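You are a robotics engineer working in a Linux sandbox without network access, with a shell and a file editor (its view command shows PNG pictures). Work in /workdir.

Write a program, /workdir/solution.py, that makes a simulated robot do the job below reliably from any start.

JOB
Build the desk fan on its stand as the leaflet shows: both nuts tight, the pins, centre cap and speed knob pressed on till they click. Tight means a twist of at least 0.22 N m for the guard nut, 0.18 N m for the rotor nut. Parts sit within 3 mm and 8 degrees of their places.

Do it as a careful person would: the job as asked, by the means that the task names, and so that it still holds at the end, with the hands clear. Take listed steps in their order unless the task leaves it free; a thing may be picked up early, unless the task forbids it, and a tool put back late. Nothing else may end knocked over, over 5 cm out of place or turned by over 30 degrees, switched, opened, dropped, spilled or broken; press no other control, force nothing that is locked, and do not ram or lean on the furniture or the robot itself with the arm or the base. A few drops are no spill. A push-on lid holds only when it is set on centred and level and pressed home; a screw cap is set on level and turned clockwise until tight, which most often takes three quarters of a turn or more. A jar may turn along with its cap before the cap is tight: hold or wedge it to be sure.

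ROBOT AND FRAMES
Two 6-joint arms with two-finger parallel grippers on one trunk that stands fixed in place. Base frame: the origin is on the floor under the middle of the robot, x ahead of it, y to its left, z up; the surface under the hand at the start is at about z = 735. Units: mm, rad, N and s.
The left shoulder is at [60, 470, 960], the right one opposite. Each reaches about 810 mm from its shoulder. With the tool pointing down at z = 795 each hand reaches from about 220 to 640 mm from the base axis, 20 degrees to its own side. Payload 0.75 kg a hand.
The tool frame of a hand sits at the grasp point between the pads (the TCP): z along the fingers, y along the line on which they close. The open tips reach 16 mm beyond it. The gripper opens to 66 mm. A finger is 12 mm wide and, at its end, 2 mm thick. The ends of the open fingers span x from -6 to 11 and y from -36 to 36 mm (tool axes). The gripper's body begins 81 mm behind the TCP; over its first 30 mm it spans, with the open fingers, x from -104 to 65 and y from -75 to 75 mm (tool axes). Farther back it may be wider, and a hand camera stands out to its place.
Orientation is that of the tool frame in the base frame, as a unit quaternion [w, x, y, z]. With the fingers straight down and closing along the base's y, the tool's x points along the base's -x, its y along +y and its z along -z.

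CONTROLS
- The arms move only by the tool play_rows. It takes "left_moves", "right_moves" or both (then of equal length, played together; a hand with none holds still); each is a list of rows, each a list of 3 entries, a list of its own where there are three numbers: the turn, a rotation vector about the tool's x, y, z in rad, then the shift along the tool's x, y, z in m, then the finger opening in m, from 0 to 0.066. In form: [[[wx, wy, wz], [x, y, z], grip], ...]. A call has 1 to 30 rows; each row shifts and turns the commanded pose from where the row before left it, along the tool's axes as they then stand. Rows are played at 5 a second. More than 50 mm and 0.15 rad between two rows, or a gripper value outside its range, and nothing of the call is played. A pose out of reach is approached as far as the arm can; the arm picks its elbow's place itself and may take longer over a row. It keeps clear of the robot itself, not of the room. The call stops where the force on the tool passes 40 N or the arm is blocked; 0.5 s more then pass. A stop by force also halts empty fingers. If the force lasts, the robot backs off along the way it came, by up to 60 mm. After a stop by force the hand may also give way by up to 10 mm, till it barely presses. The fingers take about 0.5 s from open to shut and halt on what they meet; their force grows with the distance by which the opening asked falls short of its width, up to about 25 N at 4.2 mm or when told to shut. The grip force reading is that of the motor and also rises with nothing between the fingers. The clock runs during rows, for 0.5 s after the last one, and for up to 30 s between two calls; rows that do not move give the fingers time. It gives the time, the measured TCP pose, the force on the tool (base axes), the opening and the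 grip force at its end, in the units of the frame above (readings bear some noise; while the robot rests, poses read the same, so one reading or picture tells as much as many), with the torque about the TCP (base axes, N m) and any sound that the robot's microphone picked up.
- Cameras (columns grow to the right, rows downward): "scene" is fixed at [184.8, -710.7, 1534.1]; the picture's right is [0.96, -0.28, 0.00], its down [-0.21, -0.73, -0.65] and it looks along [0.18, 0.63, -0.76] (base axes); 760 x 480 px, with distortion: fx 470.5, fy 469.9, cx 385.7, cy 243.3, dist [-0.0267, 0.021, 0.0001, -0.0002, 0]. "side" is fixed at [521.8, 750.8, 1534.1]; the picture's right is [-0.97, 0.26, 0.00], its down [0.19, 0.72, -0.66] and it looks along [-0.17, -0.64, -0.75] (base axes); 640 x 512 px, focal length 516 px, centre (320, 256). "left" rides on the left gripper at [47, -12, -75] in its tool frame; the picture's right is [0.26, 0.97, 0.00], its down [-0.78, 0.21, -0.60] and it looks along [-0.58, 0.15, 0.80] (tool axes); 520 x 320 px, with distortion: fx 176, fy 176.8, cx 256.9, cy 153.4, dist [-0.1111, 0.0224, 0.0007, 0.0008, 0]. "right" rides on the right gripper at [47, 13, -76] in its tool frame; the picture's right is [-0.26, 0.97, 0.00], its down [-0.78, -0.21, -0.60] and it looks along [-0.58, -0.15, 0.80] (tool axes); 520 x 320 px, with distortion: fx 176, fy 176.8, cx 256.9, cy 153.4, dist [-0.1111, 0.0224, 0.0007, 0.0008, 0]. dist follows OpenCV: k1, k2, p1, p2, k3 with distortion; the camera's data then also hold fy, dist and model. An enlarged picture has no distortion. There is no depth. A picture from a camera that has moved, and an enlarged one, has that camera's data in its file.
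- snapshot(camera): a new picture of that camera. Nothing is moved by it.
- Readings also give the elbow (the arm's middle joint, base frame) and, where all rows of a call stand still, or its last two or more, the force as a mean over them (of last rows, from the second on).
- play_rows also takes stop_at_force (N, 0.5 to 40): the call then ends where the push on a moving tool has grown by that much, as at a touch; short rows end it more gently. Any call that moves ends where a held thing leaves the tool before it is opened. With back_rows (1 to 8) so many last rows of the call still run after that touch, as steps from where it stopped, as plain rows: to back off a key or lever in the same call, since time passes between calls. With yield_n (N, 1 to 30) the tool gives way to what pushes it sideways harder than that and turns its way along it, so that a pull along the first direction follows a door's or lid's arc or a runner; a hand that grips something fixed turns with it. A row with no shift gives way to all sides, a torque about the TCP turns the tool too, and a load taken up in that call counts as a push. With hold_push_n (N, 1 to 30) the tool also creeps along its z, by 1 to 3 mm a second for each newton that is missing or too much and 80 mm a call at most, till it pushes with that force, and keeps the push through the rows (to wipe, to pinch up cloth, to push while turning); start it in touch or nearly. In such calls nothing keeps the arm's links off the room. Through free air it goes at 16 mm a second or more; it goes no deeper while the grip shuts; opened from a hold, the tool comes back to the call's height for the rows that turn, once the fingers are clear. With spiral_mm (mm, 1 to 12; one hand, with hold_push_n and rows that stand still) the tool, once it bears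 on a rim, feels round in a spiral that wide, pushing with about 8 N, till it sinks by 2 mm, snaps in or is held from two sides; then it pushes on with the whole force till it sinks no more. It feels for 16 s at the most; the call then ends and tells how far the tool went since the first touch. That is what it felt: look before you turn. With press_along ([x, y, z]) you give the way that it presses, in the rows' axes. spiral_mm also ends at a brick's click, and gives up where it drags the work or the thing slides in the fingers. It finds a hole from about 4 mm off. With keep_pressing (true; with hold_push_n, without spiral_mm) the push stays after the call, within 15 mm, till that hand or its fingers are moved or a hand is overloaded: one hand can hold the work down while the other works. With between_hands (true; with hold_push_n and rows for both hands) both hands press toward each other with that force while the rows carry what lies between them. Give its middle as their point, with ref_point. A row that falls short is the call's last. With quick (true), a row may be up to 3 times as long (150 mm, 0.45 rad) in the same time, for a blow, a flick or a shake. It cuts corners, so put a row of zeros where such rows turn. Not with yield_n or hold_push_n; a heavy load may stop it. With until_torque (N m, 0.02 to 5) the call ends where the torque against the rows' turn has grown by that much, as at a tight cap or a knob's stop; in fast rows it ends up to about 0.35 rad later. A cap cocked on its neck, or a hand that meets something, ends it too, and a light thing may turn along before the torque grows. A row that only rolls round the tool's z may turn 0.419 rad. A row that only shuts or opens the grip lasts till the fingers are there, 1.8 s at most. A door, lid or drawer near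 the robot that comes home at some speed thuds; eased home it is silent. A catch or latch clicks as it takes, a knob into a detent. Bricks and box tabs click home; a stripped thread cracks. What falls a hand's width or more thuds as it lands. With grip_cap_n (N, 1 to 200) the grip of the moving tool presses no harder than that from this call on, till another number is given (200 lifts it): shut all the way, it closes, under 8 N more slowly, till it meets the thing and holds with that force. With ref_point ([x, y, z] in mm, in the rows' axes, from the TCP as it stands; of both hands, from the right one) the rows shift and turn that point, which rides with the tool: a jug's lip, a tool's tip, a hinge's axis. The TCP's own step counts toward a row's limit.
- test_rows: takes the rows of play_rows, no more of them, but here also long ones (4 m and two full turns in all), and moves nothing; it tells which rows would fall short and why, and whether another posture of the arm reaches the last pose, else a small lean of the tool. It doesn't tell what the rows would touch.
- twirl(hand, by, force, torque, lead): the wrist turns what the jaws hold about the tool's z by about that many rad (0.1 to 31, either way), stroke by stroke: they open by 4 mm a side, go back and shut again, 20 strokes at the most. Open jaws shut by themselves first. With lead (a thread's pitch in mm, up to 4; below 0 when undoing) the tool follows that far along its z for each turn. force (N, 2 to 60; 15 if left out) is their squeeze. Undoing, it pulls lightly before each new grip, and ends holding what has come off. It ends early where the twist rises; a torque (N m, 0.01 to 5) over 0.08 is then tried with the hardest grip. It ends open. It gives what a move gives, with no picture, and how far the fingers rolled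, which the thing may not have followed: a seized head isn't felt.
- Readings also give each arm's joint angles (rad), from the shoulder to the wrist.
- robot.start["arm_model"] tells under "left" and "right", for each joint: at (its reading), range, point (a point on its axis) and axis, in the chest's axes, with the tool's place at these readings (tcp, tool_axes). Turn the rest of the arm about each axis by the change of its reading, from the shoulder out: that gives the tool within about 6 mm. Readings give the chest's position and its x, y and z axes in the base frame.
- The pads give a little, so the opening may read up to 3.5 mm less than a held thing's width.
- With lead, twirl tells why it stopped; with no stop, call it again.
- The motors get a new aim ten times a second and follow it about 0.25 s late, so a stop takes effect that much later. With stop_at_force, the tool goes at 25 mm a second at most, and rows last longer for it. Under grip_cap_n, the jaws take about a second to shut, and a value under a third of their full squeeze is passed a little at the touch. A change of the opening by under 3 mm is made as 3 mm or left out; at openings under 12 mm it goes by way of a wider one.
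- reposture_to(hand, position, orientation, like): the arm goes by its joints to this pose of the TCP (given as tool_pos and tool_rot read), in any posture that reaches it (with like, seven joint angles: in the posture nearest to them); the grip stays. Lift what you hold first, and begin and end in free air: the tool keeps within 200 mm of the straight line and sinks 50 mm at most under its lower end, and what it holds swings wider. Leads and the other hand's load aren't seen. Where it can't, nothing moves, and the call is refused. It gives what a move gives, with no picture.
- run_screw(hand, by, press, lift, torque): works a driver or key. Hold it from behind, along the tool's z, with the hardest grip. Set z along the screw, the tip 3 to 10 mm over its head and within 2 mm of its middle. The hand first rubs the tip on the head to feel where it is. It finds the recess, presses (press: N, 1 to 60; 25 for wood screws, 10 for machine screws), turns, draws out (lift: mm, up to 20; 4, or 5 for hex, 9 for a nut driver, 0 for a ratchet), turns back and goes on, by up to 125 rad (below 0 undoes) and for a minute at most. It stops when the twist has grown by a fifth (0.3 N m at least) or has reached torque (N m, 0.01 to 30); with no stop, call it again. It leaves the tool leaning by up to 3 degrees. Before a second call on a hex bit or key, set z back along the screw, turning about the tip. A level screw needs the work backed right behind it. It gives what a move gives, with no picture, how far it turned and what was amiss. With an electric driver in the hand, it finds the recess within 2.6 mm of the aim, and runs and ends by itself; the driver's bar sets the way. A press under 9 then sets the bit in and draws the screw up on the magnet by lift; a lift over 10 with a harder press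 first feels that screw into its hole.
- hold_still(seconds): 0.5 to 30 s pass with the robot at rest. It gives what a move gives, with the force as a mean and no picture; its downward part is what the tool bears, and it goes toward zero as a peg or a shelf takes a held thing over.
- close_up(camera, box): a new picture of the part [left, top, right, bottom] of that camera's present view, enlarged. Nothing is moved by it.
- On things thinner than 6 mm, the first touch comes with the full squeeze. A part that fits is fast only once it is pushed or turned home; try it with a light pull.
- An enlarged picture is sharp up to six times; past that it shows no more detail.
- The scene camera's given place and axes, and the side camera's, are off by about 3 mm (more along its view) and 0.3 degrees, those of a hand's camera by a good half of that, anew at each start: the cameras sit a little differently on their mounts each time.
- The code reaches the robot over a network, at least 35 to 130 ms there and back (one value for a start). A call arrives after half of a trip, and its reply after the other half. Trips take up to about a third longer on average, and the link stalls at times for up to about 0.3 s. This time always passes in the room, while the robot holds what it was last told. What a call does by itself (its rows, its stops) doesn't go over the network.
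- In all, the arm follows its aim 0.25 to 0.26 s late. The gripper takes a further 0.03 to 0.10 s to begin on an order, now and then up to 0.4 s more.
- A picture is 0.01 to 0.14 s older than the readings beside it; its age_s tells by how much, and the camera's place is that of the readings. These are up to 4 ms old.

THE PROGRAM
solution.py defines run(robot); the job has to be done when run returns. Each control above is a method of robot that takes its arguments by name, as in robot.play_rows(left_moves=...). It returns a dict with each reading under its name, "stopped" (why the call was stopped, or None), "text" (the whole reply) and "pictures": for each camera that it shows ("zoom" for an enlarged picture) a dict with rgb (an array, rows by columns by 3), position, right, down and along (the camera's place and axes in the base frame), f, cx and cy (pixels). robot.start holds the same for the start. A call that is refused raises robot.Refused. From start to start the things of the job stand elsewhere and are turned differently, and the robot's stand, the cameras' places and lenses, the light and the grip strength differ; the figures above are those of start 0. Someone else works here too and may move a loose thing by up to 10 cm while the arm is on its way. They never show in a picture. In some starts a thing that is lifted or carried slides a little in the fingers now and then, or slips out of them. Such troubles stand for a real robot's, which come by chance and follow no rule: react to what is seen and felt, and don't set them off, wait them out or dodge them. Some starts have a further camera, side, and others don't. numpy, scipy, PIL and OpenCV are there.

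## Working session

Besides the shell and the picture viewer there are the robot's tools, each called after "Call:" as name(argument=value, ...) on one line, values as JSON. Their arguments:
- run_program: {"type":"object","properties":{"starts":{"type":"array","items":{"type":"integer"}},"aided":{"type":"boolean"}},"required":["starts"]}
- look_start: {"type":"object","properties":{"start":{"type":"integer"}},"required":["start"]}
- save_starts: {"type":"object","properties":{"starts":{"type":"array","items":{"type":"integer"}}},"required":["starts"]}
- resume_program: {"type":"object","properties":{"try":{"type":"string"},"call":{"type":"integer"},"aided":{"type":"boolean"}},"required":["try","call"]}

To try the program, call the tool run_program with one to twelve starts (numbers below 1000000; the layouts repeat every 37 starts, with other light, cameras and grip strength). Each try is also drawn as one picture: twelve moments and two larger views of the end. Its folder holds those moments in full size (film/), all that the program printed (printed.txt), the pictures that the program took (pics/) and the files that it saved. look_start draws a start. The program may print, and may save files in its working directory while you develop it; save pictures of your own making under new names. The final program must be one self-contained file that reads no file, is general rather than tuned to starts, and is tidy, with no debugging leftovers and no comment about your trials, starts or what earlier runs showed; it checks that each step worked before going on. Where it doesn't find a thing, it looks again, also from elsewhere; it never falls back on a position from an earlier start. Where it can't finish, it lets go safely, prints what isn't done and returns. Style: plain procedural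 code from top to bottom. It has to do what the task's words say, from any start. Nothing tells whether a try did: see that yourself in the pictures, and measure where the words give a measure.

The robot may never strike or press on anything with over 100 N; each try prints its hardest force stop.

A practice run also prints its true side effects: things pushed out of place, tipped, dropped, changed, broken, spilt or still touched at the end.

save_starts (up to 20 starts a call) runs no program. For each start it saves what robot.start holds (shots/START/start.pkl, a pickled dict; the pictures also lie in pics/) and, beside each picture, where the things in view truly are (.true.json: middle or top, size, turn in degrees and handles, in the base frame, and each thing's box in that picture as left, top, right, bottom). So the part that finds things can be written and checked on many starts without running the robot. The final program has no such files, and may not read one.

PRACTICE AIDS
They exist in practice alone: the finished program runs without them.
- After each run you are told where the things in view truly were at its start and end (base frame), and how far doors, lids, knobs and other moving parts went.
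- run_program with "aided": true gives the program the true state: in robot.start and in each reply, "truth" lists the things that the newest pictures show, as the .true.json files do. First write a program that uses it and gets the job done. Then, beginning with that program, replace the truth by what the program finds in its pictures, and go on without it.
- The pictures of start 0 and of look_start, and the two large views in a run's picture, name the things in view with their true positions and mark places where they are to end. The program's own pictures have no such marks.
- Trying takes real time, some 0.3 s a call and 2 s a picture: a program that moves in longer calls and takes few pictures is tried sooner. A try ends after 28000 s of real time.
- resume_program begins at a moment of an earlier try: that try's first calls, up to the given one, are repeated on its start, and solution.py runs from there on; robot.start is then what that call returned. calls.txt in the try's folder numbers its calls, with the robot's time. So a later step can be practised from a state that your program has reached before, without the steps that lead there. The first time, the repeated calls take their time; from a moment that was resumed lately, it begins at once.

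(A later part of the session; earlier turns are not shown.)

```bash
cd /workdir; cat dev/src/50_motion.py dev/src/55_looking.py
```

```text
# ---------------------------------------------------------------- moving an arm

# the joints that a small correction may move together
JOINT_SETS = ([0, 1, 2, 3, 4, 5], [0, 2, 3, 4, 5], [0, 1, 3, 4, 5], [0, 3, 4, 5], [0, 2, 5], [2, 4], [0, 5])


def joints_to(hand, T, slack=0.0):
    """What the joints will read when the tool truly stands at T; NaN where they pass their limits by over slack."""
    q = joints_for(hand, T @ inv(NODES[hand]["pose"])) - NODES[hand + " arm"]["pose"]
    return np.where(((q > LOWEST - slack) & (q < HIGHEST + slack)).all(-1, keepdims=True), q, np.nan)


def true_tool(hand, q):
    return tool_at(hand, q + NODES[hand + " arm"]["pose"]) @ NODES[hand]["pose"]


def between(A, B, step=10.0):
    """Poses on the straight way from A to B, without A."""
    way = gap(A, B)
    n = int(np.ceil(max(norm(way[:3]) / step, norm(way[3:]) * 250 / step, 1e-6)))
    return [nudged(A, way * k / n) for k in range(1, n + 1)]


def send(hand, aims, opening=None, **options):
    """Plays joint aims, split into rows that are short enough."""
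    arm, rows = ARMS[hand], []
    arm["opening"] = arm["opening"] if opening is None else opening
    for aim in aims:
        for n in itertools.count(1):
            poses = [tool_at(hand, arm["aim"] + (aim - arm["aim"]) * k / n) for k in range(n + 1)]
            piece = [row_between(A, B, arm["opening"]) for A, B in zip(poses, poses[1:])]
            if all(norm(turn) < 0.145 and norm(shift) < 0.045 for turn, shift, _ in piece):
                break
        rows, arm["aim"] = rows + piece, aim
    for k in range(0, len(rows), 30):
        reply = JOB.robot.play_rows(**{hand + "_moves": rows[k:k + 30]}, **options)
        take_readings(reply)
        if reply["stopped"]:
            arm["aim"] = arm["q"]
            break
    return reply


def rebase(hand, known=False):
    """In free air the aim lies within the joints' play, on a side that may be known; all beyond is drift."""
    arm, play = ARMS[hand], play_at(ARMS[hand]["q"])
    arm["side"] = np.where(known, arm["side"], np.clip((arm["aim"] - arm["q"] - SAG) / play, -1, 1))
    arm["aim"] = arm["q"] + SAG + arm["side"] * play


def lead(hand, path, opening=None, rest=0):
    """Leads the joints along a path of readings, with aims that are ahead of it by their play."""
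    arm, aims = ARMS[hand], []
    for last, q in zip([arm["q"]] + path, path):
        arm["side"] = arm["side"] + np.clip(abs(q - last) / 0.002, 0, 1) * (np.sign(q - last) - arm["side"])
        aims.append(q + SAG + arm["side"] * play_at(q))
    return send(hand, aims + aims[-1:] * rest, opening)


def follow(hand, path, opening=None, rest=0):
    """Moves through free air."""
    arm, start = ARMS[hand], ARMS[hand]["q"]
    reply = lead(hand, path, opening, rest)
    if reply["stopped"]:
        raise Trouble(f"the {hand} arm was stopped: {reply['stopped']}")
    if len(path) == 1:
        arm["side"] = np.sign(arm["q"] - start)
    unlikely = np.maximum(play_at(arm["q"]) - arm["side"] * (arm["aim"] - arm["q"] - SAG), 0)
    rebase(hand, abs(arm["q"] - start) > 0.0015 + 0.25 * unlikely)
    if "out of reach" in reply["text"] and norm(gap(tool_at(hand, arm["q"]), tool_at(hand, path[-1]))[:3]) > 5:
        raise Trouble(f"the {hand} arm fell short")


def path_through(hand, poses):
    path = joints_to(hand, np.array(poses), 0.06)
    if np.isnan(path).any():
        raise Trouble(f"out of the {hand} arm's reach")
    return list(path)


def slide_to(hand, T, step=15.0, opening=None, rest=0):
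    return follow(hand, path_through(hand, between(where(hand), T, step)), opening, rest)


def push_to(hand, T, step=3.0):
    """Like slide_to, but the tool may be held back on its way."""
    lead(hand, path_through(hand, between(where(hand), T, step)), rest=1)


def bear(hand, force, point=TIP, sideways=(0, 0)):
    """Makes the soft joints press this point of the tool down, and sideways, with so many N and with nothing else."""
    arm = ARMS[hand]
    J = jacobian(hand, arm["q"], apply(tool_at(hand, arm["q"]), point))[:3]
    twist = np.r_[sideways, -force] @ J / 1000 / STIFFNESS
    arm["side"] = np.clip(2 * twist / play_at(arm["q"]), -1, 1)
    aim = arm["q"] + SAG + arm["side"] * play_at(arm["q"]) + twist
    rows = 1 + int(norm(gap(tool_at(hand, arm["aim"]), tool_at(hand, aim))[:3]) / 6)
    return send(hand, [*np.linspace(arm["aim"], aim, rows + 1)[1:], aim])


def press(hand, point, forces, sink, over=None):
    """Bears down with one force after the other, till something clicks, or the tool's point has sunk by so many mm
    or slips aside. The point may be kept over a place."""
    start = apply(where(hand), point)
    for force in forces:
        now = apply(where(hand), point)
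        astray = (now - (start if over is None else over))[:2]
        if JOB.clicks or start[2] - now[2] >= sink or norm(astray) > 4:
            break
        if bear(hand, force, point, -1.2 * astray * (over is not None))["stopped"]:
            break
        say("bear", force, ARMS[hand]["force"], apply(where(hand), point) - (start if over is None else over))  # dev


def settle(hand, T, within=(0.7, 1.5, 0.8), point=(0, 0, 0)):
    """Corrects the tool until its point is at T within so many mm sideways, mm in height and degrees. Gives up where
    something holds the tool up."""
    arm, heights = ARMS[hand], [0, 0]
    weights = 1 / np.array([within[0]] * 2 + [within[1]] + [within[2] * DEG] * 3)
    for _ in range(6):
        miss = gap(where(hand) @ frame(point), T @ frame(point))
        if norm(miss[:3]) > 20:
            raise Trouble(f"the {hand} hand is far from where it should be")
        if norm(miss[:2]) < within[0] and abs(miss[2]) < within[1] and norm(miss[3:]) < within[2] * DEG:
            return True
        heights.append(-miss[2])
        if min(heights[-3:]) > within[1] and heights[-1] > 0.7 * heights[-3]:
            break
        miss[2] *= not -within[1] < miss[2] < 0
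        J = jacobian(hand, arm["q"], apply(tool_at(hand, arm["q"]), point)) * weights[:, None]
        steps, costs = np.zeros((len(JOINT_SETS), 6)), []
        for step, free in zip(steps, JOINT_SETS):
            step[free] = np.linalg.solve(J[:, free].T @ J[:, free] + np.eye(len(free)) / 0.03 ** 2,
                                         J[:, free].T @ (miss * weights))
            doubt = (0.15 * play_at(arm["q"]) * abs(np.sign(step) - arm["side"]) + 0.0004) * (step != 0)
            costs.append(norm(miss * weights - J @ step) ** 2 + norm(J * doubt) ** 2)
        follow(hand, [arm["q"] + 0.8 * steps[np.argmin(costs)]])
    return False


def set_fingers(hand, opening, wait=2, **options):
    return send(hand, [ARMS[hand]["aim"]] * wait, opening, **options)


# ---------------------------------------------------------------- looking

def shape_of(name):
    return SHAPES[NODES[name]["kind"]]


def parts():
    return [name for name, node in NODES.items() if "kind" in node]


def mounted():
    return [name for name in parts() if NODES[name]["parent"] not in (None, *HANDS)]


def corners_of(name):
    return apply(where(name), shape_of(name)["edges"][:, :3])


def whole_view(camera):
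    return dict(CAMERAS[camera], pose=where(camera + " camera"))


def zoom(camera, points, margin=0.0):
    """An enlarged picture of the points and margin mm around them, or None if they are out of view."""
    view = whole_view(camera)
    depth = apply(inv(view["pose"]), points)[:, 2]
    uv = project(view, points)[depth > 20]
    if not in_view(view, uv).any():
        return None
    pad = view["f"] * margin / depth[depth > 20].min()
    low, high = np.clip(uv.min(0) - pad, 0, view["size"]), np.clip(uv.max(0) + pad, 0, view["size"])
    half = view["size"] * np.clip(((high - low) / view["size"]).max(), 1 / 6, 1) / 2
    middle = np.clip((low + high) / 2, half, view["size"] - half)
    box = [int(round(v)) for v in (*(middle - half), *(middle + half))]
    picture = JOB.robot.close_up(camera=camera, box=box)["pictures"]["zoom"]
    return dict(view_of(picture, view["pose"]), camera=camera)


def arm_shape(hand):
    """The arm's links and the gripper's body, as far as they hide things from another camera."""
    shape, body = new_shape(), new_shape()
    T, points, _ = linkage(hand, ARMS[hand]["q"] + NODES[hand + " arm"]["pose"])
    for a, b, r in ((points[0] - (0, 0, 150), points[0], 70), (points[0], points[2], 55), (points[2], points[3], 40),
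                    (apply(T, (0, 0, -235)), apply(T, (0, 0, -110)), 42)):
        add_tube(shape, a, b, r)
    for x0, x1, y in ((-30, 30, 76), (-106, 65, 25)):
        add_block(body, rectangle(x0, x1, -y, y, -81), (0, 0, -60))
    return joined((shape, np.eye(4)), (body, T))


def robot_parts(camera):
    """The pairs of shape and pose with which the robot may hide things from the camera."""
    return ([(finger_shape(ARMS[hand]["width"]), where(hand)) for hand in HANDS]
            + [(arm_shape(hand), np.eye(4)) for hand in HANDS if hand != camera])


def screen_for(name, view):
    """All else that may hide the part in this view."""
    eye, target = view["pose"][:3, 3], where(name)[:3, 3]
    placed = robot_parts(view["camera"])
    for other in parts():
        X = where(other)
        share = np.clip((X[:3, 3] - target) @ (eye - target) / norm(eye - target) ** 2, 0, 1)
        sizes = sum(norm(shape_of(n)["edges"][:, :3], axis=1).max() for n in (name, other))
        if other != name and norm(target + share * (eye - target) - X[:3, 3]) < sizes:
            placed.append((shape_of(other), X))
    return joined(*placed)


def measure(name, view, drifts=(), least=0.62, shape=None):
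    """Fits the part in the view and, if it is clearly there, takes that in. Where it fits badly, the part may
    have moved by one of the drifts. Gives the fit, or None."""
    if view is None:
        return None
    view["pose"] = where(view["camera"] + " camera")
    X, A = relative(name, view["camera"] + " camera")
    distance = norm(X[:3, 3] - view["pose"][:3, 3])
    sight = unit(X[:3, 3] - view["pose"][:3, 3])
    size = np.ptp((shape or shape_of(name))["edges"][:, :3], axis=0).max()
    noise = spread(0.12, max(0.15, 20 / size))
    noise[:3, :3] += np.outer(sight, sight) * (max(0.003, 0.25 / size) * distance) ** 2
    if NODES[name].get("kind") in ROUND:
        noise[3:, 3:] += np.outer(X[:3, 2], X[:3, 2]) * 0.1 ** 2
    screen, best = None if shape else screen_for(name, view), {"match": -1}
    for drift in (np.zeros((6, 6)), *drifts):
        cov = A @ JOB.cov @ A.T + turned(drift, where(NODES[name]["parent"])[:3, :3])
        found = fit(shape or shape_of(name), X, 1.5 * cov + noise, [view], screen)
        if best["match"] < 0 or found["match"] > best["match"] + 0.05 or best["surprise"] > 30:
            best = dict(found, drift=drift)
        if best["count"] <= 25 or best["match"] > 0.8 and best["surprise"] < 30:
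            break
    good = best["match"] > least and best["count"] > 25 and best["surprise"] < 40
    seen(name, view, shape or shape_of(name), best, screen, good, X)  # dev
    if good:
        loosen(name, best["drift"])
        damp = np.linalg.inv(np.eye(6) + best["info"] @ noise)
        learn(relative(name, view["camera"] + " camera")[1], damp @ best["info"], damp @ best["pull"])
    return best if good else None


def look(camera, name, *drifts, least=0.62):
    X, A = relative(name, camera + " camera")
    doubt = np.sqrt(np.trace((A @ JOB.cov @ A.T + sum(drifts[:1]))[:3, :3]))
    return measure(name, zoom(camera, corners_of(name), 3 + 2 * doubt), drifts, least)


def on_top(mm, deg):
    """How a thing may drift that stays on what it rests on."""
    return spread((mm, mm, 0), (0, 0, deg))


def fixed_cameras():
    return [camera for camera in CAMERAS if camera not in HANDS]


def find_own_fingers(hand):
    """Where the hand's camera sits, from the outline of the open fingers."""
    shape = dict(finger_shape(ARMS[hand]["width"]), blocks=[])
    return measure(hand, zoom(hand, apply(where(hand), shape["edges"][:, :3]), 3), (), 0.6, shape)
```

```bash
cd /workdir; cat dev/src/57_survey.py dev/src/60_planning.py
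```

```text
# ---------------------------------------------------------------- finding the parts on the table

CORNER, CELL, CELLS = np.array([150, -640]), np.array([350, 272]), (2, 5)  # the table is searched cell by cell
GRID = np.moveaxis(np.indices(CELL * CELLS), 0, -1) + CORNER
# kind: how many there are; a mark (place, ring radius, colour, radius and colour of a ring around it); yaws to try
LOOKS = {"stand": (1, (0, 0, 96), 15, "dark", 31, "white", np.arange(18) * 20),
         "rear guard": (1, (0, 0, 43), 89, "white", 116, "wood", np.arange(6) * 15),
         "front guard": (1, (0, 0, 16), 89, "white", 116, "wood", np.arange(6) * 15),
         "rack": (1, (0, 0, 18), 14, "black", 72, "wood", np.arange(9) * 20),
         "cover": (1, (0, 0, 15), 21, "teal", 36, "wood", [0]),
         "blade": (4, (40, -5, 9), 12, "teal", 30, "wood", np.arange(12) * 30),
         "cap": (1, (0, 0, 10), 14, "teal", 26, "wood", [0]),
         "hub": (1, (0, 0, 18), 22, "white", 36, "wood", np.arange(3) * 30),
         "guard nut": (1, (0, 0, 12), 21, "grey", 34, "wood", [0]),
         "rotor nut": (1, (0, 0, 18), 9, "grey", 21, "wood", [0]),
         "knob": (1, (0, 0, 15), 9, "black", 20, "wood", [0]),
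         "spacer": (1, (0, 0, 7), 7.5, "brass", 17, "wood", [0]),
         "pin": (4, (0, 0, 6), 3.5, "orange", 14, "wood", np.arange(8) * 45)}


def grown(mask, by):
    return cv2.distanceTransform(np.uint8(~mask), cv2.DIST_L2, 3) <= by * 1.001


def top_view(camera, eye, tiles):
    """The tiles as one picture that looks straight down from the eye, with a pixel for each mm of the table."""
    points = np.dstack([GRID, np.full(GRID.shape[:2], JOB.table + 8)])
    rgb, inmost = np.zeros(points.shape, np.uint8), np.zeros(GRID.shape[:2])
    for tile in tiles:
        uv = np.float32(project(tile, points))
        inside = np.minimum(uv, tile["size"] - 1 - uv).min(-1)
        rgb[inside > inmost] = np.maximum(cv2.remap(tile["rgb"], uv, None, cv2.INTER_LINEAR), 1)[inside > inmost]
        inmost = np.maximum(inmost, inside)
    masks = colours_in(rgb)
    bare = masks["wood"] & masks["bright"]
    if camera == "scene":
        JOB.edge = CORNER[0] + np.argmax(bare.mean(1) > 0.4 * bare.mean(1).max())
    return dict(masks, filled=grown(~bare, 2), camera=camera, rgb=rgb, size=(CELL * CELLS)[::-1], dist=None,
                pose=frame(eye, np.array([[0, 1, 0], [1, 0, 0], [0, 0, -1]])), f=eye[2] - JOB.table - 8,
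                centre=(eye[:2] - CORNER)[::-1])


def scan(camera):
    view, tiles = whole_view(camera), []
    eye = view["pose"][:3, 3]
    for cell in np.ndindex(CELLS):
        (x0, y0), (x1, y1) = CORNER + CELL * cell, CORNER + CELL * cell + CELL
        corners = rectangle(x0, x1, y0, y1, JOB.table + 8)
        if camera not in HANDS or norm(corners.mean(0) - eye) < 560:
            tiles.append(zoom(camera, corners, 2))
    return top_view(camera, eye, [tile for tile in tiles if tile])


def colours_in(rgb):
    """A mask for each colour, judged against the table's wood so that the light and the camera do not matter."""
    r, g, b = np.moveaxis(np.log(cv2.blur(np.float32(rgb), (3, 3)) + 6), -1, 0)
    warm = (r - g > 0.06) & (b - g < -0.15) & (g > 3.7)
    red, blue, light = (x - np.median(np.r_[x[warm], 0]) for x in (r - g, b - g, g))
    plain = (abs(red + 0.25) < 0.13) & (blue > 0.22) & (rgb[..., 1] > 0)
    return {"wood": (abs(red) < 0.1) & (abs(blue) < 0.18) & (light > -1.1),
            "teal": (red < -0.45) & (abs(blue - 0.32) < 0.17), "brass": (blue < -0.2) & (red < 0.3),
            "orange": (red > 0.2) & (blue < 0.05) & (blue > -2.8 * red),
            "white": plain & (light > 0.22), "dark": plain & (light < 0.22),
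            "grey": plain & (abs(light + 0.15) < 0.45), "black": plain & (light < -0.35), "bright": light > -0.5}


def ring_mean(mask, radius):
    n = int(radius + 3)
    kernel = np.float32(np.maximum(2 - abs(np.hypot(*np.mgrid[-n:n + 1, -n:n + 1]) - radius), 0))
    return cv2.filter2D(np.float32(mask), -1, kernel / kernel.sum(), borderType=cv2.BORDER_CONSTANT)


def resting(kind):
    """A part's pose on the table, at the origin."""
    return frame((0, 0, JOB.table + 6.45), about_y(PI / 2)) if kind == "pin" else upright(z=JOB.table)


def marks_in(view, kind):
    """Where the kind's mark shows in the top view, the clearest first."""
    _, mark, inner, colour, outer, around, _ = LOOKS[kind]
    z = apply(resting(kind), mark)[2]
    scale = view["f"] / (view["pose"][2, 3] - z)
    inside, outside = ring_mean(view[colour], inner * scale), ring_mean(view[around], outer * scale)
    score = cv2.GaussianBlur(inside * (0.4 + outside), (0, 0), 2)
    peaks = (score == cv2.dilate(score, np.ones((int(min(outer, 30)) | 1,) * 2))) & (inside > 0.4) & (outside > 0.22)
    return on_level(view, np.argwhere(peaks)[np.argsort(-score[peaks]), ::-1], z)


def pose_at(view, kind, seed, screen):
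    """The best fit of a part of that kind that has its mark near the seed, if about half of it shows."""
    _, mark, *_, yaws = LOOKS[kind]
    reach, turn = (28, 28, 1.5) if kind == "rack" else (5, 5, 1.5), np.ptp(yaws[:2]) / 2.5 + 0.1
    fits = []
    for yaw in yaws:
        X = upright(yaw=yaw * DEG) @ resting(kind)
        arm = X[:3, :3] @ mark
        X, cov = frame(seed - arm, X[:3, :3]), carried(spread(reach, (0.4, 0.4, turn)), -arm)
        start = search(SHAPES[kind], X, cov, [view], screen, 400)
        found = refine(SHAPES[kind], start, X, cov * 2, [view], screen, (4, 3, 2.5, 2.5))
        shown, whole = (sample(SHAPES[kind], found["pose"], view, cover, 1.5)["P"] for cover in (screen, None))
        u, v = np.round(project(view, apply(found["pose"], shown))).astype(int).T
        filled = view["filled"][v, u].sum() / max(len(u), len(whole) / 2, 1)
        fits.append(dict(found, match=found["match"] * filled ** 2))
    return max(fits, key=lambda f: f["match"] * min(f["count"], 20))


def sightings(view, kind, wanted, taken):
    """Up to so many poses of parts of that kind in the top view, apart from the taken pairs of shape and pose."""
    screen, seeds = joined(*taken, *robot_parts(view["camera"])), marks_in(view, kind)
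    seeds = seeds[(distances(joined(*taken), seeds) > 4) & (seeds[:, 0] > JOB.edge - 25)]
    found = []
    for seed in seeds[:wanted + 4]:
        if all(norm(apply(f["pose"], LOOKS[kind][1]) - seed) > 20 for f in found):
            f = pose_at(view, kind, seed, screen)
            say("  seed", kind, seed.round(), round(f["match"], 2), round(f["count"]))  # dev
            found += [f] if f["match"] > 0.6 and f["count"] > 10 else []
        if sum(f["match"] > 0.8 for f in found) == wanted:
            break
    return [f["pose"] for f in sorted(found, key=lambda f: -f["match"])[:wanted]]


# ---------------------------------------------------------------- planning grips and ways

# kind: the width between the fingers, the height of the fingertips on the part, and the gap at each open finger
GRIPS = {"stand": (32, 101, 8), "knob": (26, 6, 7), "rear guard": (4, 34, 8), "guard nut": (50, 7.5, 7),
         "spacer": (20, 4, 7), "hub": (52, 8, 7), "blade": (11, 18, 6), "cover": (52, 7, 7),
         "rotor nut": (28, 7.5, 7), "front guard": (44, 53, 8), "pin": (13, 4.2, 6), "cap": (38, 3.5, 7)}
TILTS = (0, 15, 28, 38, 47)
# on a lying pin: the fingers' turn from square across it, their roll about it, their place along it, and the width
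LYING_GRIPS = ((0, 0, 7, 13), (0, -11, 7, 13), (0, 11, 7, 13), (90, 0, -1, 25), (-22, 0, 6, 16), (22, 0, 6, 16),
               (-70, 0, -1, 25), (70, 0, -1, 25))
LYING_TILTS = (-36, -28, -18, -9, 0, 9, 18, 28, 36, 45)
RELAY = 1.5  # what it costs to put a part down on its way and take it anew


def tips_at(p, yaw, tilt):
    """The tool's pose with the lower corner of its fingertips at the height of p."""
    return pointing(np.add(p, (0, 0, 4 * abs(np.sin(tilt)))), yaw, tilt) @ frame(-TIP)


def raised(T, mm):
    return frame((0, 0, mm)) @ T


def robot_body(hand):
    """The robot's platform, the arm's own foot, and the place where the other arm is parked."""
    shape, (x, y, z) = new_shape(), SHOULDER[hand]
    add_block(shape, rectangle(-100, 182, -600, 600, z - 228), (0, 0, 100))
    add_disc(shape, z - 128, z - 50, 110, x=x, y=y)
    add_disc(shape, z - 50, z + 50, 62, x=x, y=y)
    add_block(shape, rectangle(-50, 150, -y * 0.25, -y, JOB.table + 240), (0, 0, 330))
    return shape


def hand_balls(opening):
    """Balls (place and radius) that fill the hand."""
    balls = [(x, side * (opening / 2 + y), z, r) for side in (-1, 1)
             for z, x0, x1, y, r in ((15, 0, 7.5, 1, 1), (9, -1.5, 8, 2.3, 2), (1, -3, 8.5, 4.3, 3),
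                                     (-9, -5, 9, 6.8, 4.7), (-22, -7, 10, 10, 7), (-42, -17, 16, 14, 10),
                                     (-65, -17, 16, 14, 10))
             for x in (x0, (x0 + x1) / 2, x1)]
    balls += [(x, y, -97, 17) for x in (-16, 16) for y in (-60, -30, 0, 30, 60)]
    balls += [(50, y, -84, 16) for y in (-12, 12)] + [(x, y, -103, 22) for x in (-84, -50) for y in (-8, 8)]
    balls += [(-88, 0, -135, 28), (-45, 0, -135, 28), (0, 0, -135, 42), (0, 0, -185, 38)]
    return np.array(balls, float)


def distances(shape, points):
    """How far each point lies from the shape's solids."""
    t, out = shape["tubes"], np.full(len(points), 1e3)
    if len(t):
        axis, length = unit(t[:, 3:6] - t[:, :3]), norm(t[:, 3:6] - t[:, :3], axis=1)
        along = points @ axis.T - (t[:, :3] * axis).sum(1)
        square = (points ** 2).sum(1)[:, None] - 2 * points @ t[:, :3].T + (t[:, :3] ** 2).sum(1) - along ** 2
        radius = np.sqrt(np.maximum(square, 0))
        across = np.maximum(radius - t[:, 6:8].max(1), np.where(t[:, 8] > 0, t[:, 8] - radius, -1e3))
        beyond = np.maximum(-along, along - length)
        outside = np.hypot(np.maximum(across, 0), np.maximum(beyond, 0))
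        out = (outside + np.minimum(np.maximum(across, beyond), 0)).min(1)
    for planes in shape["blocks"]:
        out = np.minimum(out, (points @ planes[:, :3].T - planes[:, 3]).max(1))
    return out


def standing(*left_out):
    """The pairs of shape and pose of all things in the room."""
    return [(shape_of(name), where(name)) for name in parts() if name not in left_out] + JOB.walls


def obstacles(hand, things):
    """What the hand must keep clear of: each thing's shape, the inverse of its pose, and its size."""
    return [(shape, inv(X), norm(shape["edges"][:, :3], axis=1).max())
            for shape, X in things + [(robot_body(hand), np.eye(4))]]


def room_around(balls, things, enough=30.0):
    """Each ball's distance to the nearest thing, as far as it is less than enough."""
    room = np.full(len(balls), enough)
    for shape, back, size in things:
        points = apply(back, balls[:, :3])
        near = norm(points, axis=1) < size + balls[:, 3] + enough
        if near.any():
            room[near] = np.minimum(room[near], distances(shape, points[near]) - balls[near, 3])
    return room


def forearm_balls(hand, q):
    _, points, _ = linkage(hand, q)
    return np.c_[np.linspace(points[3], points[2], 6), np.full(6, 40.0)]


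def arm_cost(hand, T, rise):
    """How awkward it is for the arm to come down by rise mm to each tool pose; infinite where it cannot."""
    low, high = joints_to(hand, T), joints_to(hand, raised(T, rise))
    elbow = np.minimum(low[..., 2], high[..., 2])
    roll = np.maximum(abs(low), abs(high))[..., [3, 5]].max(-1)
    cost = (12 * np.maximum(0.95 - elbow, 0) ** 2 + 4 * np.maximum(0.6 - low[..., 4], 0)
            + 20 * np.maximum(low[..., 1] - 1.1, 0) + 8 * np.maximum(roll - 2.5, 0)
            + 0.1 * abs(low[..., 5]) + 2 * np.arccos(np.clip(-T[..., 2, 2], -1, 1)) ** 2)
    return np.where(np.isnan(cost), np.inf, cost)


def crowding(hand, T, opening, things, rise):
    """How tight it is for the hand to come down by rise mm to T with its fingers so far open."""
    balls = hand_balls(opening)
    wanted = np.clip(2 + 0.12 * (15 - balls[:, 2]), 2, 14)
    balls[:, :3] = apply(T, balls[:, :3])
    swept = [balls + (0, 0, z, 0) for z in np.linspace(0, rise, 4)]
    room = room_around(np.concatenate(swept + [forearm_balls(hand, joints_to(hand, T))]), things)
    beside = room[:4 * len(balls)].reshape(4, -1).min(0)
    beside = np.minimum(beside, balls[:, 2] - balls[:, 3] - JOB.table + 2 * (balls[:, 3] < 2.5))
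    share = np.r_[beside / wanted, room[4 * len(balls):] / 15]
    least = np.r_[np.where(wanted < 7, 0.2, 0.5), np.full(6, 0.5)]
    return np.inf if (share < least).any() else 3 * max(1.6 - share.min(), 0) ** 2


def grips_on(kind, X):
    """The tool poses, in the part's frame, that hold it as it stands or lies at X, and the widths that they meet."""
    width, height, _ = GRIPS[kind]
    tilts, turns = np.array(TILTS) * DEG, np.arange(24) * PI / 12
    if lean_of(X) > 45 * DEG:
        heading, grips = np.arctan2(-X[1, 2], -X[0, 2]), []
        for (turn, roll, along, width), flip, tilt in itertools.product(LYING_GRIPS, (0, PI), LYING_TILTS):
            T = tips_at((*apply(X, (0, 0, along))[:2], JOB.table + 3), heading + turn * DEG + flip, tilt * DEG)
            grips.append((upright(yaw=roll * DEG) @ inv(X) @ T, width))
    elif kind == "blade":
        grips = [(tips_at((0, 0, height), k * PI / 2, tilt), (width, 6.4)[k % 2]) for k in range(4) for tilt in tilts]
    elif kind == "rear guard":
        grips = [(upright(yaw=turn) @ tips_at((89, 0, height), side * PI / 2, tilt), width)
                 for turn in turns[np.isin(np.arange(24) % 6, (0, 1, 5))] for side in (-1, 1) for tilt in tilts]
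    else:
        centred = frame((2.5 * (kind in TIGHT), 0, 0))  # a nut's axis has to be that of the wrist
        grips = [(tips_at((0, 0, height), turn, tilt) @ centred, width) for turn in turns for tilt in tilts]
    return np.array([T for T, _ in grips]), np.array([w for _, w in grips], float)


def holding_costs(poses, grips, openings, things, rise, head_start=0.0, span=np.inf):
    """The cost of each hand, pose of the part and grip. Only those are worked out that, with their head start,
    come within span of the best; the others count as infinite."""
    tools, known, things = poses[:, None] @ grips, {}, [obstacles(hand, things) for hand in HANDS]
    cost = np.array([arm_cost(hand, tools, rise) for hand in HANDS])
    for hand, T in JOB.tried:
        cost[HANDS.index(hand)] += 1.5 * (norm((tools - T)[..., :3, :] * [300, 300, 300, 1], axis=(-2, -1)) < 90)
    total, best, out = cost + head_start, np.inf, np.full(cost.shape, np.inf)
    for h, p, g in zip(*np.unravel_index(np.argsort(total, None), total.shape)):
        if total[h, p, g] >= best + span:
            break
        key = (h, openings[g], *np.round(tools[p, g, :3].ravel(), 1))
        if key not in known:
            known[key] = crowding(HANDS[h], tools[p, g], openings[g], things[h], rise)
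        out[h, p, g] = cost[h, p, g] + known[key]
        best = min(best, total[h, p, g] + known[key])
    return out


def taking_costs(name, things):
    """The grips on the part, their widths, the openings for them, and the cost of each hand and grip."""
    kind, X = NODES[name]["kind"], where(name)
    grips, widths = grips_on(kind, X)
    openings = np.minimum(widths + 2 * GRIPS[kind][2], 66)
    return grips, widths, openings, holding_costs(X[None], grips, openings, things + [(shape_of(name), X)], 35)


def footprint(shape, X):
    """The outline of a thing on the table's map."""
    return cv2.convexHull(np.int32(apply(X, shape["edges"][:, :3])[:, 1::-1] - CORNER[::-1]))


def free_spots(name):
    """Poses in which the part could rest on the table the way it last did, and what each adds to the cost."""
    X, free = NODES[name]["rest"], JOB.ground.copy()
    for shape, Y in standing(name) + JOB.planned:
        cv2.fillConvexPoly(free, footprint(shape, Y), 0)
    (v, u), radius = cv2.minEnclosingCircle(footprint(shape_of(name), X))
    middle = np.r_[CORNER + (u, v), 0]
    room = cv2.distanceTransform(free, cv2.DIST_L2, 3)[::25, ::25] - radius
    places, room = np.c_[GRID[::25, ::25][room > 14], np.zeros((room > 14).sum())], room[room > 14]
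    turns = np.array([upright(yaw=k * PI / 6) @ moved(X, -middle) for k in range(12)])
    detour = 0.001 * norm((places - where(name)[:3, 3])[:, :2], axis=1) + 0.02 * np.maximum(40 - room, 0)
    return (frame(places)[:, None] @ turns).reshape(-1, 4, 4), np.repeat(detour, len(turns))


def plan(name, goals, rise, straight=False, aside=False, relay=RELAY):
    """The easiest way to take the part to one of the goals, or to a spot on the table if it is easier to go on
    from there (with aside, in any case). With straight, only a grip along its axis will do at the goal."""
    others = standing(name)
    grips, widths, openings, taking = taking_costs(name, others)
    askew = np.arcsin(np.minimum(abs(grips[:, 2, 1]), 1))
    taking += askew + 5 * np.sin(2 * askew)
    barred = np.where((askew > 0.1) | straight & (grips[:, 2, 2] > -0.999), np.inf, 0)
    putting = holding_costs(goals, grips, widths + 8, [] if aside else others, rise, barred, 6) + barred

    def best_of(total, poses, final):
        h, p, g = np.unravel_index(total.argmin(), total.shape)
        return {"cost": total.min(), "hand": HANDS[h], "grip": grips[g], "width": widths[g], "opening": openings[g],
                "goal": poses[p], "index": p, "final": final}

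    best, onward = best_of(taking + putting + (np.inf if aside else 0), goals, True), putting.min(1, keepdims=True)
    if best["cost"] <= taking.min() + onward.min() + relay:
        return best
    spots, detour = free_spots(name)
    reach = np.array([arm_cost(hand, spots[:, None] @ grips, 35) for hand in HANDS])
    for onward in (onward, onward.min(0, keepdims=True)):  # failing all else, the other hand goes on from there
        least = (taking + reach).min((0, 2)) + (reach + onward).min((0, 2)) + detour + relay
        for k in np.argsort(least)[:400]:
            if least[k] + 0.3 >= best["cost"]:
                break
            spot = spots[k:k + 1]
            second = (holding_costs(spot, grips, openings, others + JOB.planned, 35, onward, 0) + onward).min()
            first = holding_costs(spot, grips, openings, others, 35, taking + second, 0) + taking
            best = min(best, best_of(first + second + detour[k] + relay, spot, False), key=lambda way: way["cost"])
        if best["cost"] < np.inf:
            break
    return best


def held_by(hand):
    return next((name for name in parts() if NODES[name]["parent"] == hand), None)


def way_is_clear(hand, path, opening, things, margin):
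    balls, load = hand_balls(opening), held_by(hand)
    if load:
        points = apply(NODES[load]["pose"], skin_of(shape_of(load)))
        balls = np.r_[balls, np.c_[points, np.zeros(len(points))]]
    for a, b in zip(path, path[1:]):
        swept = []
        for q in np.linspace(a, b, 2 + int(norm(b - a) / 0.04)):
            swept += [np.c_[apply(true_tool(hand, q), balls[:, :3]), balls[:, 3]], forearm_balls(hand, q)]
        swept = np.concatenate(swept)
        if min(room_around(swept, things).min(), (swept[:, 2] - swept[:, 3]).min() - JOB.table) < margin:
            return False
    return True


def skin_of(shape):
    """Some points spread over the shape."""
    edges = shape["edges"]
    total = np.cumsum(norm(edges[:, :3] - edges[:, 3:6], axis=1) + 1e-6)
    marks = np.linspace(0, total[-1], 120, endpoint=False)
    index = np.searchsorted(total, marks)
    share = ((total[index] - marks) / np.diff(total, prepend=0)[index])[:, None]
    return edges[index, :3] * share + edges[index, 3:6] * (1 - share)


def column(hand, T, rise):
    """Joint readings from T up by rise. Where the arm gets too short, the tool leans toward it or the column ends."""
    path, toward = [], unit(np.cross((0, 0, 1), SHOULDER[hand] - T[:3, 3]))
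    for z in np.linspace(0, rise, 1 + int(np.ceil(rise / 25))):
        leaning = [nudged(T, np.r_[0, 0, z, lean * DEG * toward]) for lean in range(1 + int(z / 4))]
        q = joints_to(hand, np.array(leaning), 0.06 * (z < 30))
        if not np.isnan(q).all():
            path.append(q[np.nanargmax(np.minimum(q[:, 2], 0.65))])
        elif path:
            break
    return path


def travel(hand, T, opening=None):
    """Goes up, across and down to T, as low as is clear."""
    start, things = where(hand), obstacles(hand, standing(held_by(hand)))
    widest = max(ARMS[hand]["opening"], opening or 0)
    path_through(hand, [T])
    if norm(gap(start, T) * [1, 1, 0, 60, 60, 60]) < 14:
        return slide_to(hand, T, 12, opening, rest=1)
    home = joints_to(hand, pointing((350, 290 * SIDE[hand], JOB.table + 330), -0.55 * SIDE[hand], 20 * DEG))
    for margin, via in itertools.product((14, 5), ([], [home])):
        for level in np.arange(min(start[2, 3], T[2, 3]), JOB.table + 380, 20):
            rising = [ARMS[hand]["q"]] + column(hand, start, max(level - start[2, 3], 0))[1:]
            sinking = column(hand, T, max(level - T[2, 3], 0))[::-1]
            if way_is_clear(hand, rising[-1:] + via + sinking[:1], widest, things, margin):
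                return follow(hand, rising[1:] + via + sinking, opening, rest=1)
    raise Trouble(f"no clear way for the {hand} arm")


def parking(hand):
    """The pose in which the arm is folded over the robot's own stand, out of the cameras' way."""
    return pointing((60, 240 * SIDE[hand], JOB.table + 260), -PI / 2 * SIDE[hand])


def is_parked(hand):
    return norm(gap(where(hand), parking(hand))[:3]) < 40


def park(hand):
    if not is_parked(hand):
        travel(hand, parking(hand))


def other_hand(hand):
    return HANDS[1 - HANDS.index(hand)]
```

```bash
cd /workdir; cat dev/src/65_finding.py dev/src/70_handling.py dev/src/75_site.py
```

```text
# ---------------------------------------------------------------- surveying the table

ON_TABLE = spread((1e3, 1e3, 0.1), (0.05, 0.05, 1e3))
PATROL = ((400, -0.95), (380, -0.45), (260, -0.2), (470, -0.7), (470, -0.2), (330, 0.15), (300, -1.1))


def names_of(kind):
    count = LOOKS[kind][0]
    return [kind] if count == 1 else [f"{kind} {k + 1}" for k in range(count)]


def rest_on_table(name):
    """Takes in that the part rests on the table."""
    X, rest = where(name), resting(NODES[name]["kind"])
    axis = unit(X[:3, 2] * [1, 1, 0]) if lean_of(rest) > 1 else np.array([0, 0, 1.0])
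    pose = frame((*X[:2, 3], rest[2, 3]), rot(np.cross(X[:3, 2], axis)) @ X[:3, :3])
    pin_down(name, None, pose, spread((1e3, 1e3, 0.2), (2, 2, 1e3)) if lean_of(rest) > 1 else ON_TABLE)
    NODES[name]["rest"] = where(name)


def spotted(name, kind, X, camera):
    """Takes in that the camera has shown the part at X."""
    eye = where(camera + " camera")
    sight = unit(apply(inv(eye), X[:3, 3]))
    cov = spread(1.5, 5)
    cov[:3, :3] += np.outer(sight, sight) * 20 ** 2
    if name not in NODES:
        add_node(name, None, X, cov, kind=kind)
    put_node(name, camera + " camera", inv(eye) @ X, cov)
    hang(name, None)
    rest_on_table(name)


def search_near(camera, name, reach, least):
    """Searches round about for a thing on the table, with all that is on it. Gives whether it was found."""
    X, (_, mark, *_, yaws), shape = where(name), LOOKS[NODES[name]["kind"]], shape_of(name)
    view = zoom(camera, corners_of(name), 3 * reach)
    if view is None:
        return False
    if name == "stand":
        shape = joined(*[(shape_of(other), inv(X) @ where(other)) for other in [name] + mounted()])
    middle, screen = frame(apply(X, mark)), joined(*robot_parts(camera))
    cov = spread((reach, reach, 1.5), (0.5, 0.5, np.ptp(yaws[:2]) / 2.5 + 0.1))
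    best = max((fit(shape, middle @ upright(yaw=yaw * DEG) @ inv(middle) @ X, cov, [view], screen) for yaw in yaws),
               key=lambda found: found["match"] * min(found["count"], 100))
    say("SEARCH", name, camera, best["match"], best["count"], gap(X, best["pose"]))  # dev
    if best["match"] > least and best["count"] > 40:
        spotted(name, NODES[name]["kind"], best["pose"], camera)
        return True
    return False


def top_views():
    """Views of the table, first from the fixed cameras and then from the hands; the arms keep out of them."""
    for hand in HANDS:
        park(hand)
    for camera in fixed_cameras():
        yield scan(camera)
    for (radius, heading), hand in itertools.product(PATROL, HANDS):
        heading *= SIDE[hand]
        park(other_hand(hand))
        travel(hand, pointing(apply(upright(*SHOULDER[hand][:2], JOB.table, heading), (radius, 0, 250)), heading), 66)
        yield scan(hand)


def find(names):
    """Searches the table for these parts, from as many places as it takes. Gives those that it did not find."""
    missing = list(names)
    for view in top_views():
        for kind in LOOKS:
            wanted = [name for name in names_of(kind) if name in missing]
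            taken = [(shape_of(name), where(name)) for name in parts() if name not in missing]
            for name, X in zip(wanted, sightings(view, kind, len(wanted), taken) if wanted else ()):
                spotted(name, kind, X, view["camera"])
                missing.remove(name)
        if not missing:
            break
    return missing


def calibrate(hand):
    """Learns how the arm's readings err, by looking at the stand and the guards from several postures."""
    park(other_hand(hand))
    for name, turn, height in (("stand", 0.5, 220), ("stand", -0.5, 280), ("guard", 0.0, 160)):
        if name == "guard":
            name = min(("rear guard", "front guard"), key=lambda n: norm(where(n)[:3, 3] - SHOULDER[hand]))
        target = where(name)[:3, 3]
        heading = np.arctan2(*(target - SHOULDER[hand])[1::-1]) + turn
        poses = [pointing(apply(upright(*target, heading), (-back, 0, height)), heading, tilt * DEG)
                 for back, tilt in ((90, 0), (140, 10), (200, 15), (270, 25), (340, 30))]
        things = obstacles(hand, standing())
        for T in poses:
            if arm_cost(hand, T, 0) < 1.5 and crowding(hand, T, 66, things, 0) < 0.1:
                travel(hand, T)
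                for large in (name, *sorted({"stand", "rear guard", "front guard"} - {name})):
                    look(hand, large)
                break


def map_ground(view):
    """Notes where the table is bare or has only parts on it, and the leaflet's board behind them."""
    free, first = np.uint8(view["wood"]), JOB.edge - CORNER[0]
    for name in parts():
        outline = cv2.convexHull(np.int32(project(view, corners_of(name))))
        cv2.fillConvexPoly(free, outline, 1)
        cv2.polylines(free, [outline], True, 1, 14)
    free = cv2.medianBlur(free, 5)
    free[:first] = 0
    JOB.ground = free
    bulky = cv2.morphologyEx(np.uint8((view["rgb"][..., 0] > 0) & (free == 0)), cv2.MORPH_OPEN, np.ones((25, 25)))
    behind = bulky[first + 300:, ::20]
    foot = np.where(behind.any(0) & (free[first:first + 300, ::20].mean(0) > 0.5), behind.argmax(0), np.nan)
    for k in np.flatnonzero(abs(np.diff(foot)) < 8):
        wall = new_shape()
        add_block(wall, rectangle(0, 20, -5, 25, 0), (70, 0, 290))
        JOB.walls.append((wall, upright(JOB.edge + 300 + foot[k:k + 2].min(), CORNER[1] + 20 * k, JOB.table)))


def survey():
    for hand in HANDS:
        find_own_fingers(hand)
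    large = ["stand", "rear guard", "front guard"]
    missing = find(large)
    if missing:
        raise Trouble("could not find the " + ", ".join(missing))
    for camera, name in itertools.product(fixed_cameras(), large):
        look(camera, name)
    for hand in HANDS:
        calibrate(hand)
    find([name for kind in LOOKS for name in names_of(kind) if name not in large])
    for hand in HANDS:
        park(hand)
    map_ground(scan("scene"))


# ---------------------------------------------------------------- taking parts and putting them down

def look_at_load(hand, name):
    """Looks how the part sits in the fingers now."""
    slips = [spread((mm, 0.1, mm), (deg / 4, deg, deg / 4)) for mm, deg in ((0.6, 1), (2.5, 5), (5, 14))]
    loosen(name, slips[0])
    return look(hand, name, *slips[1:], least=0.55)


def check_load(hand, name):
    if ARMS[hand]["width"] < 1 or not look_at_load(hand, name):
        raise Trouble(f"the {name} is not in the hand as it should be")


def grasp(name, way):
    hand, grip = way["hand"], way["grip"]
    park(other_hand(hand))
    hover = max(35, corners_of(name)[:, 2].max() - apply(where(name) @ grip, TIP)[2] + 12)
    travel(hand, raised(where(name) @ grip, hover), way["opening"])
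    loosen(name, on_top(1.5, 5 * (NODES[name]["kind"] in ("pin", "blade", "hub"))))
    found = look(hand, name, on_top(6, 20), least=0.58)
    doubtful = NODES[name]["parent"] is None and (not found or NODES[name]["kind"] == "pin" and found["match"] < 0.88)
    shifted = doubtful and search_near(hand, name, 8, found["match"] + 0.1 if found else 0.72)
    if shifted or not found:
        if not shifted and name != "stand":
            del NODES[name]
        raise Trouble(f"the {name} is not where it was")
    slide_to(hand, raised(where(name) @ grip, hover - 22), 8, rest=1)
    look(hand, name, on_top(6, 20))
    slide_to(hand, where(name) @ grip, 5)
    settle(hand, where(name) @ grip, (1.2, 1.2, 1.5), TIP)
    if set_fingers(hand, 0, 4)["stopped"]:
        set_fingers(hand, 0, 4)
    say("grip", name, ARMS[hand]["width"], gap(where(hand), where(name) @ grip)[:3])  # dev
    if not -7 < ARMS[hand]["width"] - way["width"] < 2 or ARMS[hand]["width"] < 1:
        raise Trouble(f"the fingers did not close on the {name}")
    hang(name, hand)
    loosen(name, spread((0.7, 2, 0.4), (2, 1, 3)))


def take(name, way):
    grasp(name, way)
    slide_to(way["hand"], raised(where(way["hand"]), 28), 7, rest=1)
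    check_load(way["hand"], name)


def draw_up(hand, rise):
    follow(hand, column(hand, where(hand), rise)[1:] or [ARMS[hand]["q"]], rest=1)


def let_go(hand, name, parent, by=10):
    """Opens the fingers by so much and draws the hand up from the part, which stays with parent."""
    set_fingers(hand, min(ARMS[hand]["width"] + by, 66), 3)
    hang(name, parent)
    loosen(name, spread(1.2, 2))
    rebase(hand)
    draw_up(hand, max(corners_of(name)[:, 2].max() - apply(where(hand), TIP)[2], 0) + 22)


def put_down(hand, name, X):
    travel(hand, raised(X @ inv(NODES[name]["pose"]), 18))
    look_at_load(hand, name)
    for _ in range(4):
        slide_to(hand, raised(X @ inv(NODES[name]["pose"]), -1.5), 4, rest=1)
        if where(name)[2, 3] - X[2, 3] < 0.7:
            break
    let_go(hand, name, None)
    rest_on_table(name)
    look(hand, name, on_top(6, 20))


def fetch(name, goals, rise, straight=False):
    """Gets the part into a hand that can take it to one of the goals, by way of the table if need be."""
    for k in range(4):
        way = plan(name, goals, rise, straight, relay=RELAY * (1 + k))
        say("PLAN", name, way["hand"], "cost %.2f" % way["cost"], way["final"], way["goal"][:3, 3].round(), "tilt", (np.arccos(-0.999999 * np.array([(where(name) @ way["grip"])[2, 2], (way["goal"] @ way["grip"])[2, 2]])) / DEG).round())  # dev
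        if way["cost"] == np.inf:
            break
        take(name, way)
        if way["final"]:
            return way
        put_down(way["hand"], name, way["goal"])
    raise Trouble(f"no way to bring the {name} to its place")


# ---------------------------------------------------------------- a place to build in

POST, LUG = (0, -112.1), 100.0
NEAR = np.array([1, 1, 0, 0, 0, 100])  # weighs a turn of the stand against a shift
# kind: its height on the stand
SEATS = {"knob": 19.7, "rear guard": 94.6, "guard nut": 98.3, "spacer": 110.8, "hub": 120.9, "blade": 125,
         "cover": 139.2, "rotor nut": 153.8, "front guard": 134.3, "pin": 145.3, "cap": 195.3}


def seats_for(kind):
    """Every pose, in the stand's frame, that a part of this kind may have on the fan."""
    quarters = np.array([upright(yaw=k * PI / 2) for k in range(4)])
    spins = np.array([upright(z=SEATS[kind], yaw=k * PI / 12) for k in range(24)])
    if kind == "pin":
        return (quarters[:, None] @ upright(yaw=PI / 4) @ upright(LUG) @ spins).reshape(-1, 4, 4)
    if kind in ROUND:
        return upright(*POST) @ spins if kind == "knob" else spins
    return quarters @ upright(17 * (kind == "blade"), 0, SEATS[kind])


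def reach_costs(points, tilts=TILTS, rise=35):
    """For each hand, how awkward it is to bring the fingertips to the points."""
    costs = []
    for hand in HANDS:
        heading = np.arctan2(*(points - SHOULDER[hand]).T[1::-1])
        costs.append([arm_cost(hand, pointing(points + (0, 0, 15), heading, tilt * DEG), rise) for tilt in tilts])
    return np.min(costs, 1)


def loose_parts():
    return [name for name in parts() if NODES[name]["parent"] is None and name not in ("stand", "rack")]


def stages_to(sites):
    """The poses through which the stand slides to each of the sites."""
    here = where("stand")
    turns = wrap(np.arctan2(sites[:, 1, 0], sites[:, 0, 0]) - yaw_of(here))
    return np.array([frame(here[:3, 3] + share * (sites - here)[:, :3, 3], about_z(yaw_of(here) + share * turns))
                     for share in np.arange(1, 7) / 6])


def sliding_costs(sites, grips):
    """How awkward it is to slide the stand with each hand, to each site and in each grip."""
    return np.array([arm_cost(hand, stages_to(sites)[:, :, None] @ grips, 20).max(0) for hand in HANDS])


def handover_costs(sites):
    """For the fan at each site, how awkward the best spot is at which one hand can leave a part for the other, with
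    the left or with the right one pointing straight down."""
    roomy = cv2.distanceTransform(JOB.ground, cv2.DIST_L2, 3)[::25, ::25] > 45
    spots = np.c_[GRID[::25, ::25][roomy], np.full(roomy.sum(), JOB.table)]
    cost = reach_costs(spots, (0,)) + reach_costs(spots, TILTS[:4])[::-1]
    spots, cost = spots[cost.min(0) < np.inf], cost[:, None, cost.min(0) < np.inf]
    wrists = [spots + 100 * unit((SHOULDER[hand] - spots) * (1, 1, 0)) for hand in HANDS]
    room = np.min([norm(sites[:, None, :3, 3] - points, axis=2) for points in [spots, *wrists]], 0)
    x, y = np.moveaxis(np.linalg.inv(sites)[:, :2] @ np.c_[spots, np.ones(len(spots))].T, 1, 0)
    blocked = (room < 130) | (abs(x) < 110) & (abs(y + 35) < 145)
    return RELAY + np.where(blocked, np.inf, cost + 0.04 * np.maximum(175 - room, 0)).min(2, initial=15)


def site_costs(sites):
    """How hard it is to build the fan with its stand at each of these poses."""
    def at(x, y, z):
        return (sites @ (x, y, z, 1))[:, :3]

    placing = {"knob": reach_costs(at(*POST, 25), (0, 15)), "guard nut": 3 * reach_costs(at(0, 0, 102), (0,), 110),
               "rotor nut": 3 * reach_costs(at(0, 0, 158), (0,), 50)}
    for k, (pin, blade) in enumerate(zip(names_of("pin"), names_of("blade"))):
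        lug = np.array([sites @ upright(yaw=(k + 0.5) * PI / 2) @ tips_at((LUG, 0, 150), turn, -45 * DEG)
                        for turn in (-0.3, 0, 0.3)])
        slot = np.array([sites @ upright(yaw=k * PI / 2) @ tips_at((17, 0, 143), 0, tilt * DEG) for tilt in (-15, -28)])
        placing[pin] = np.array([arm_cost(hand, lug, 45).min(0) for hand in HANDS])
        placing[blade] = np.minimum([arm_cost(hand, slot, 45).min(0) for hand in HANDS],
                                    reach_costs(at(*about_z(k * PI / 2) @ (17, 0, 143)), (0,), 45))
    on_shaft, handover = 1.5 * reach_costs(at(0, 0, 130), rise=80), handover_costs(sites)
    total, back = 0, np.linalg.inv(stages_to(sites))
    for name in loose_parts():
        kind, outline = NODES[name]["kind"], apply(where(name), skin_of(shape_of(name))[::8])
        taking = np.minimum(reach_costs(outline.mean(0, keepdims=True)), 99)
        near = back[:, :, :2] @ np.c_[outline, np.ones(len(outline))].T
        under = ((abs(near[:, :, 0]) < 80) & (abs(near[:, :, 1] + 35) < 113)).any((0, 2))
        beside = norm(near[-1].mean(-1), axis=1) < 165 * (kind not in ("knob", "rear guard"))
        in_the_way = (under | beside) * RELAY * (4 if kind.endswith("guard") else 1)
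        passing = handover if kind in TIGHT else handover[::-1] * (3 if kind.endswith("guard") else 1)
        fetching = np.maximum(np.minimum(taking - taking.min(), passing), in_the_way)
        total = total + (placing.get(name, on_shaft) + fetching).min(0)
    return total


def choose_site():
    """Where the stand should be: where it is, unless another place is much easier."""
    here = where("stand")
    x, y, yaw = np.mgrid[JOB.edge + 55:600:20, -280:281:20, 0:2 * PI - 0.01:PI / 12].reshape(3, -1)
    sites = frame(np.c_[x, y, 0 * x + JOB.table], about_z(yaw))
    free = JOB.ground.copy()
    if "rack" in NODES:
        cv2.fillConvexPoly(free, footprint(SHAPES["rack"], where("rack")), 0)
    foot = stages_to(sites)[1:, :, :2] @ np.c_[SHAPES["stand"]["edges"][:20, :3], np.ones(20)].T
    u, v = np.moveaxis(np.clip(np.int32(foot - CORNER[:, None]), 0, (CELL * CELLS - 1)[:, None]), 2, 0)
    sites = np.r_[[here], sites[(cv2.distanceTransform(free, cv2.DIST_L2, 3)[u, v] > 12).all((0, 2))]]
    cost = site_costs(sites) + 4 * (np.arange(len(sites)) > 0) + 0.003 * norm((sites - here)[:, :3, 3], axis=1)
    cost += 0.5 * norm((sites - here)[:, :3, 0], axis=1)
    grips, _, _, taking = taking_costs("stand", standing("stand"))
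    best = np.argsort(cost)[:300]
    sliding = sliding_costs(sites[best], grips) + taking
    choice = best[np.argmin(cost[best] + sliding.min((0, 2)) * (best > 0))]
    say("SITE", here[:2, 3], round(yaw_of(here) / DEG), "->", sites[choice][:2, 3], round(yaw_of(sites[choice]) / DEG), "cost", np.array([cost[choice], cost[0], cost.min()]), sliding.min((0, 2))[best == choice])  # dev
    return sites[choice], choice > 0


def in_the_way(name, planned, margin):
    """Whether the part stands where the planned things are to be, or could not be taken from beside the fan."""
    skin = apply(where(name), skin_of(shape_of(name)))
    swept = np.concatenate([skin * (1, 1, 0) + (0, 0, JOB.table + z) for z in (10, 100, 115, 135)])
    if min(distances(shape, apply(inv(X), swept)).min() for shape, X in planned) < margin:
        return True
    later = taking_costs(name, standing(name, "stand") + planned[:3])[3].min()
    return later > max(taking_costs(name, standing(name))[3].min() + 1, 1.8)


def make_room(names, planned, margin):
    """Puts aside those of the parts that are in the way of the planned things."""
    site = JOB.planned[0][1]
    for name in sorted(names, key=lambda n: norm(where(n)[:3, 3] - site[:3, 3])):
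        if in_the_way(name, planned, margin):
            kind = NODES[name]["kind"]
            way = plan(name, site @ seats_for(kind), 60, kind in TIGHT, aside=True)
            say("ASIDE", name, way["hand"], "cost %.2f" % way["cost"], way["goal"][:3, 3].round())  # dev
            if way["cost"] < np.inf:
                take(name, way)
                put_down(way["hand"], name, way["goal"])


def plan_fan(site):
    JOB.planned = [(SHAPES["stand"], site)] + [(SHAPES[kind], site @ seats_for(kind)[0])
                                               for kind in ("rear guard", "front guard")]


def slide_stand(site):
    """The stand is too heavy for one hand to carry, so it slides over the table, pulled up a little."""
    grips, widths, openings, taking = taking_costs("stand", standing("stand"))
    cost = taking + sliding_costs(site[None], grips)
    if cost.min() == np.inf:
        raise Trouble("no way to slide the stand")
    h, _, g = np.unravel_index(cost.argmin(), cost.shape)
    hand = HANDS[h]
    grasp("stand", {"hand": hand, "grip": grips[g], "width": widths[g], "opening": openings[g]})
    for _ in range(4):
        poses = [raised(X @ grips[g], 7) for X in between(where("stand"), site, 5)]
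        stopped = lead(hand, path_through(hand, poses), rest=2)["stopped"]
        if not stopped or ARMS[hand]["width"] < widths[g] - 7:
            break
    state(hand, "slid")  # dev
    bear(hand, 0)
    set_fingers(hand, openings[g], 3)
    let_go(hand, "stand", None, 0)
    loosen("stand", spread((4, 4, 4), (3, 3, 6)))
    rest_on_table("stand")
    look_at_fan([*fixed_cameras(), hand])


def place_stand():
    site, elsewhere = choose_site()
    for _ in range(3 * elsewhere):
        plan_fan(site)
        JOB.planned += [(SHAPES["stand"], X) for X in stages_to(site[None])[:, 0]]
        make_room(loose_parts(), JOB.planned[:1] * 3 + JOB.planned[3:], 15)
        slide_stand(site)
        say("SLID", gap(where("stand"), site))  # dev
        if norm(gap(where("stand"), site) * NEAR) < 14:
            break
    plan_fan(where("stand"))
```

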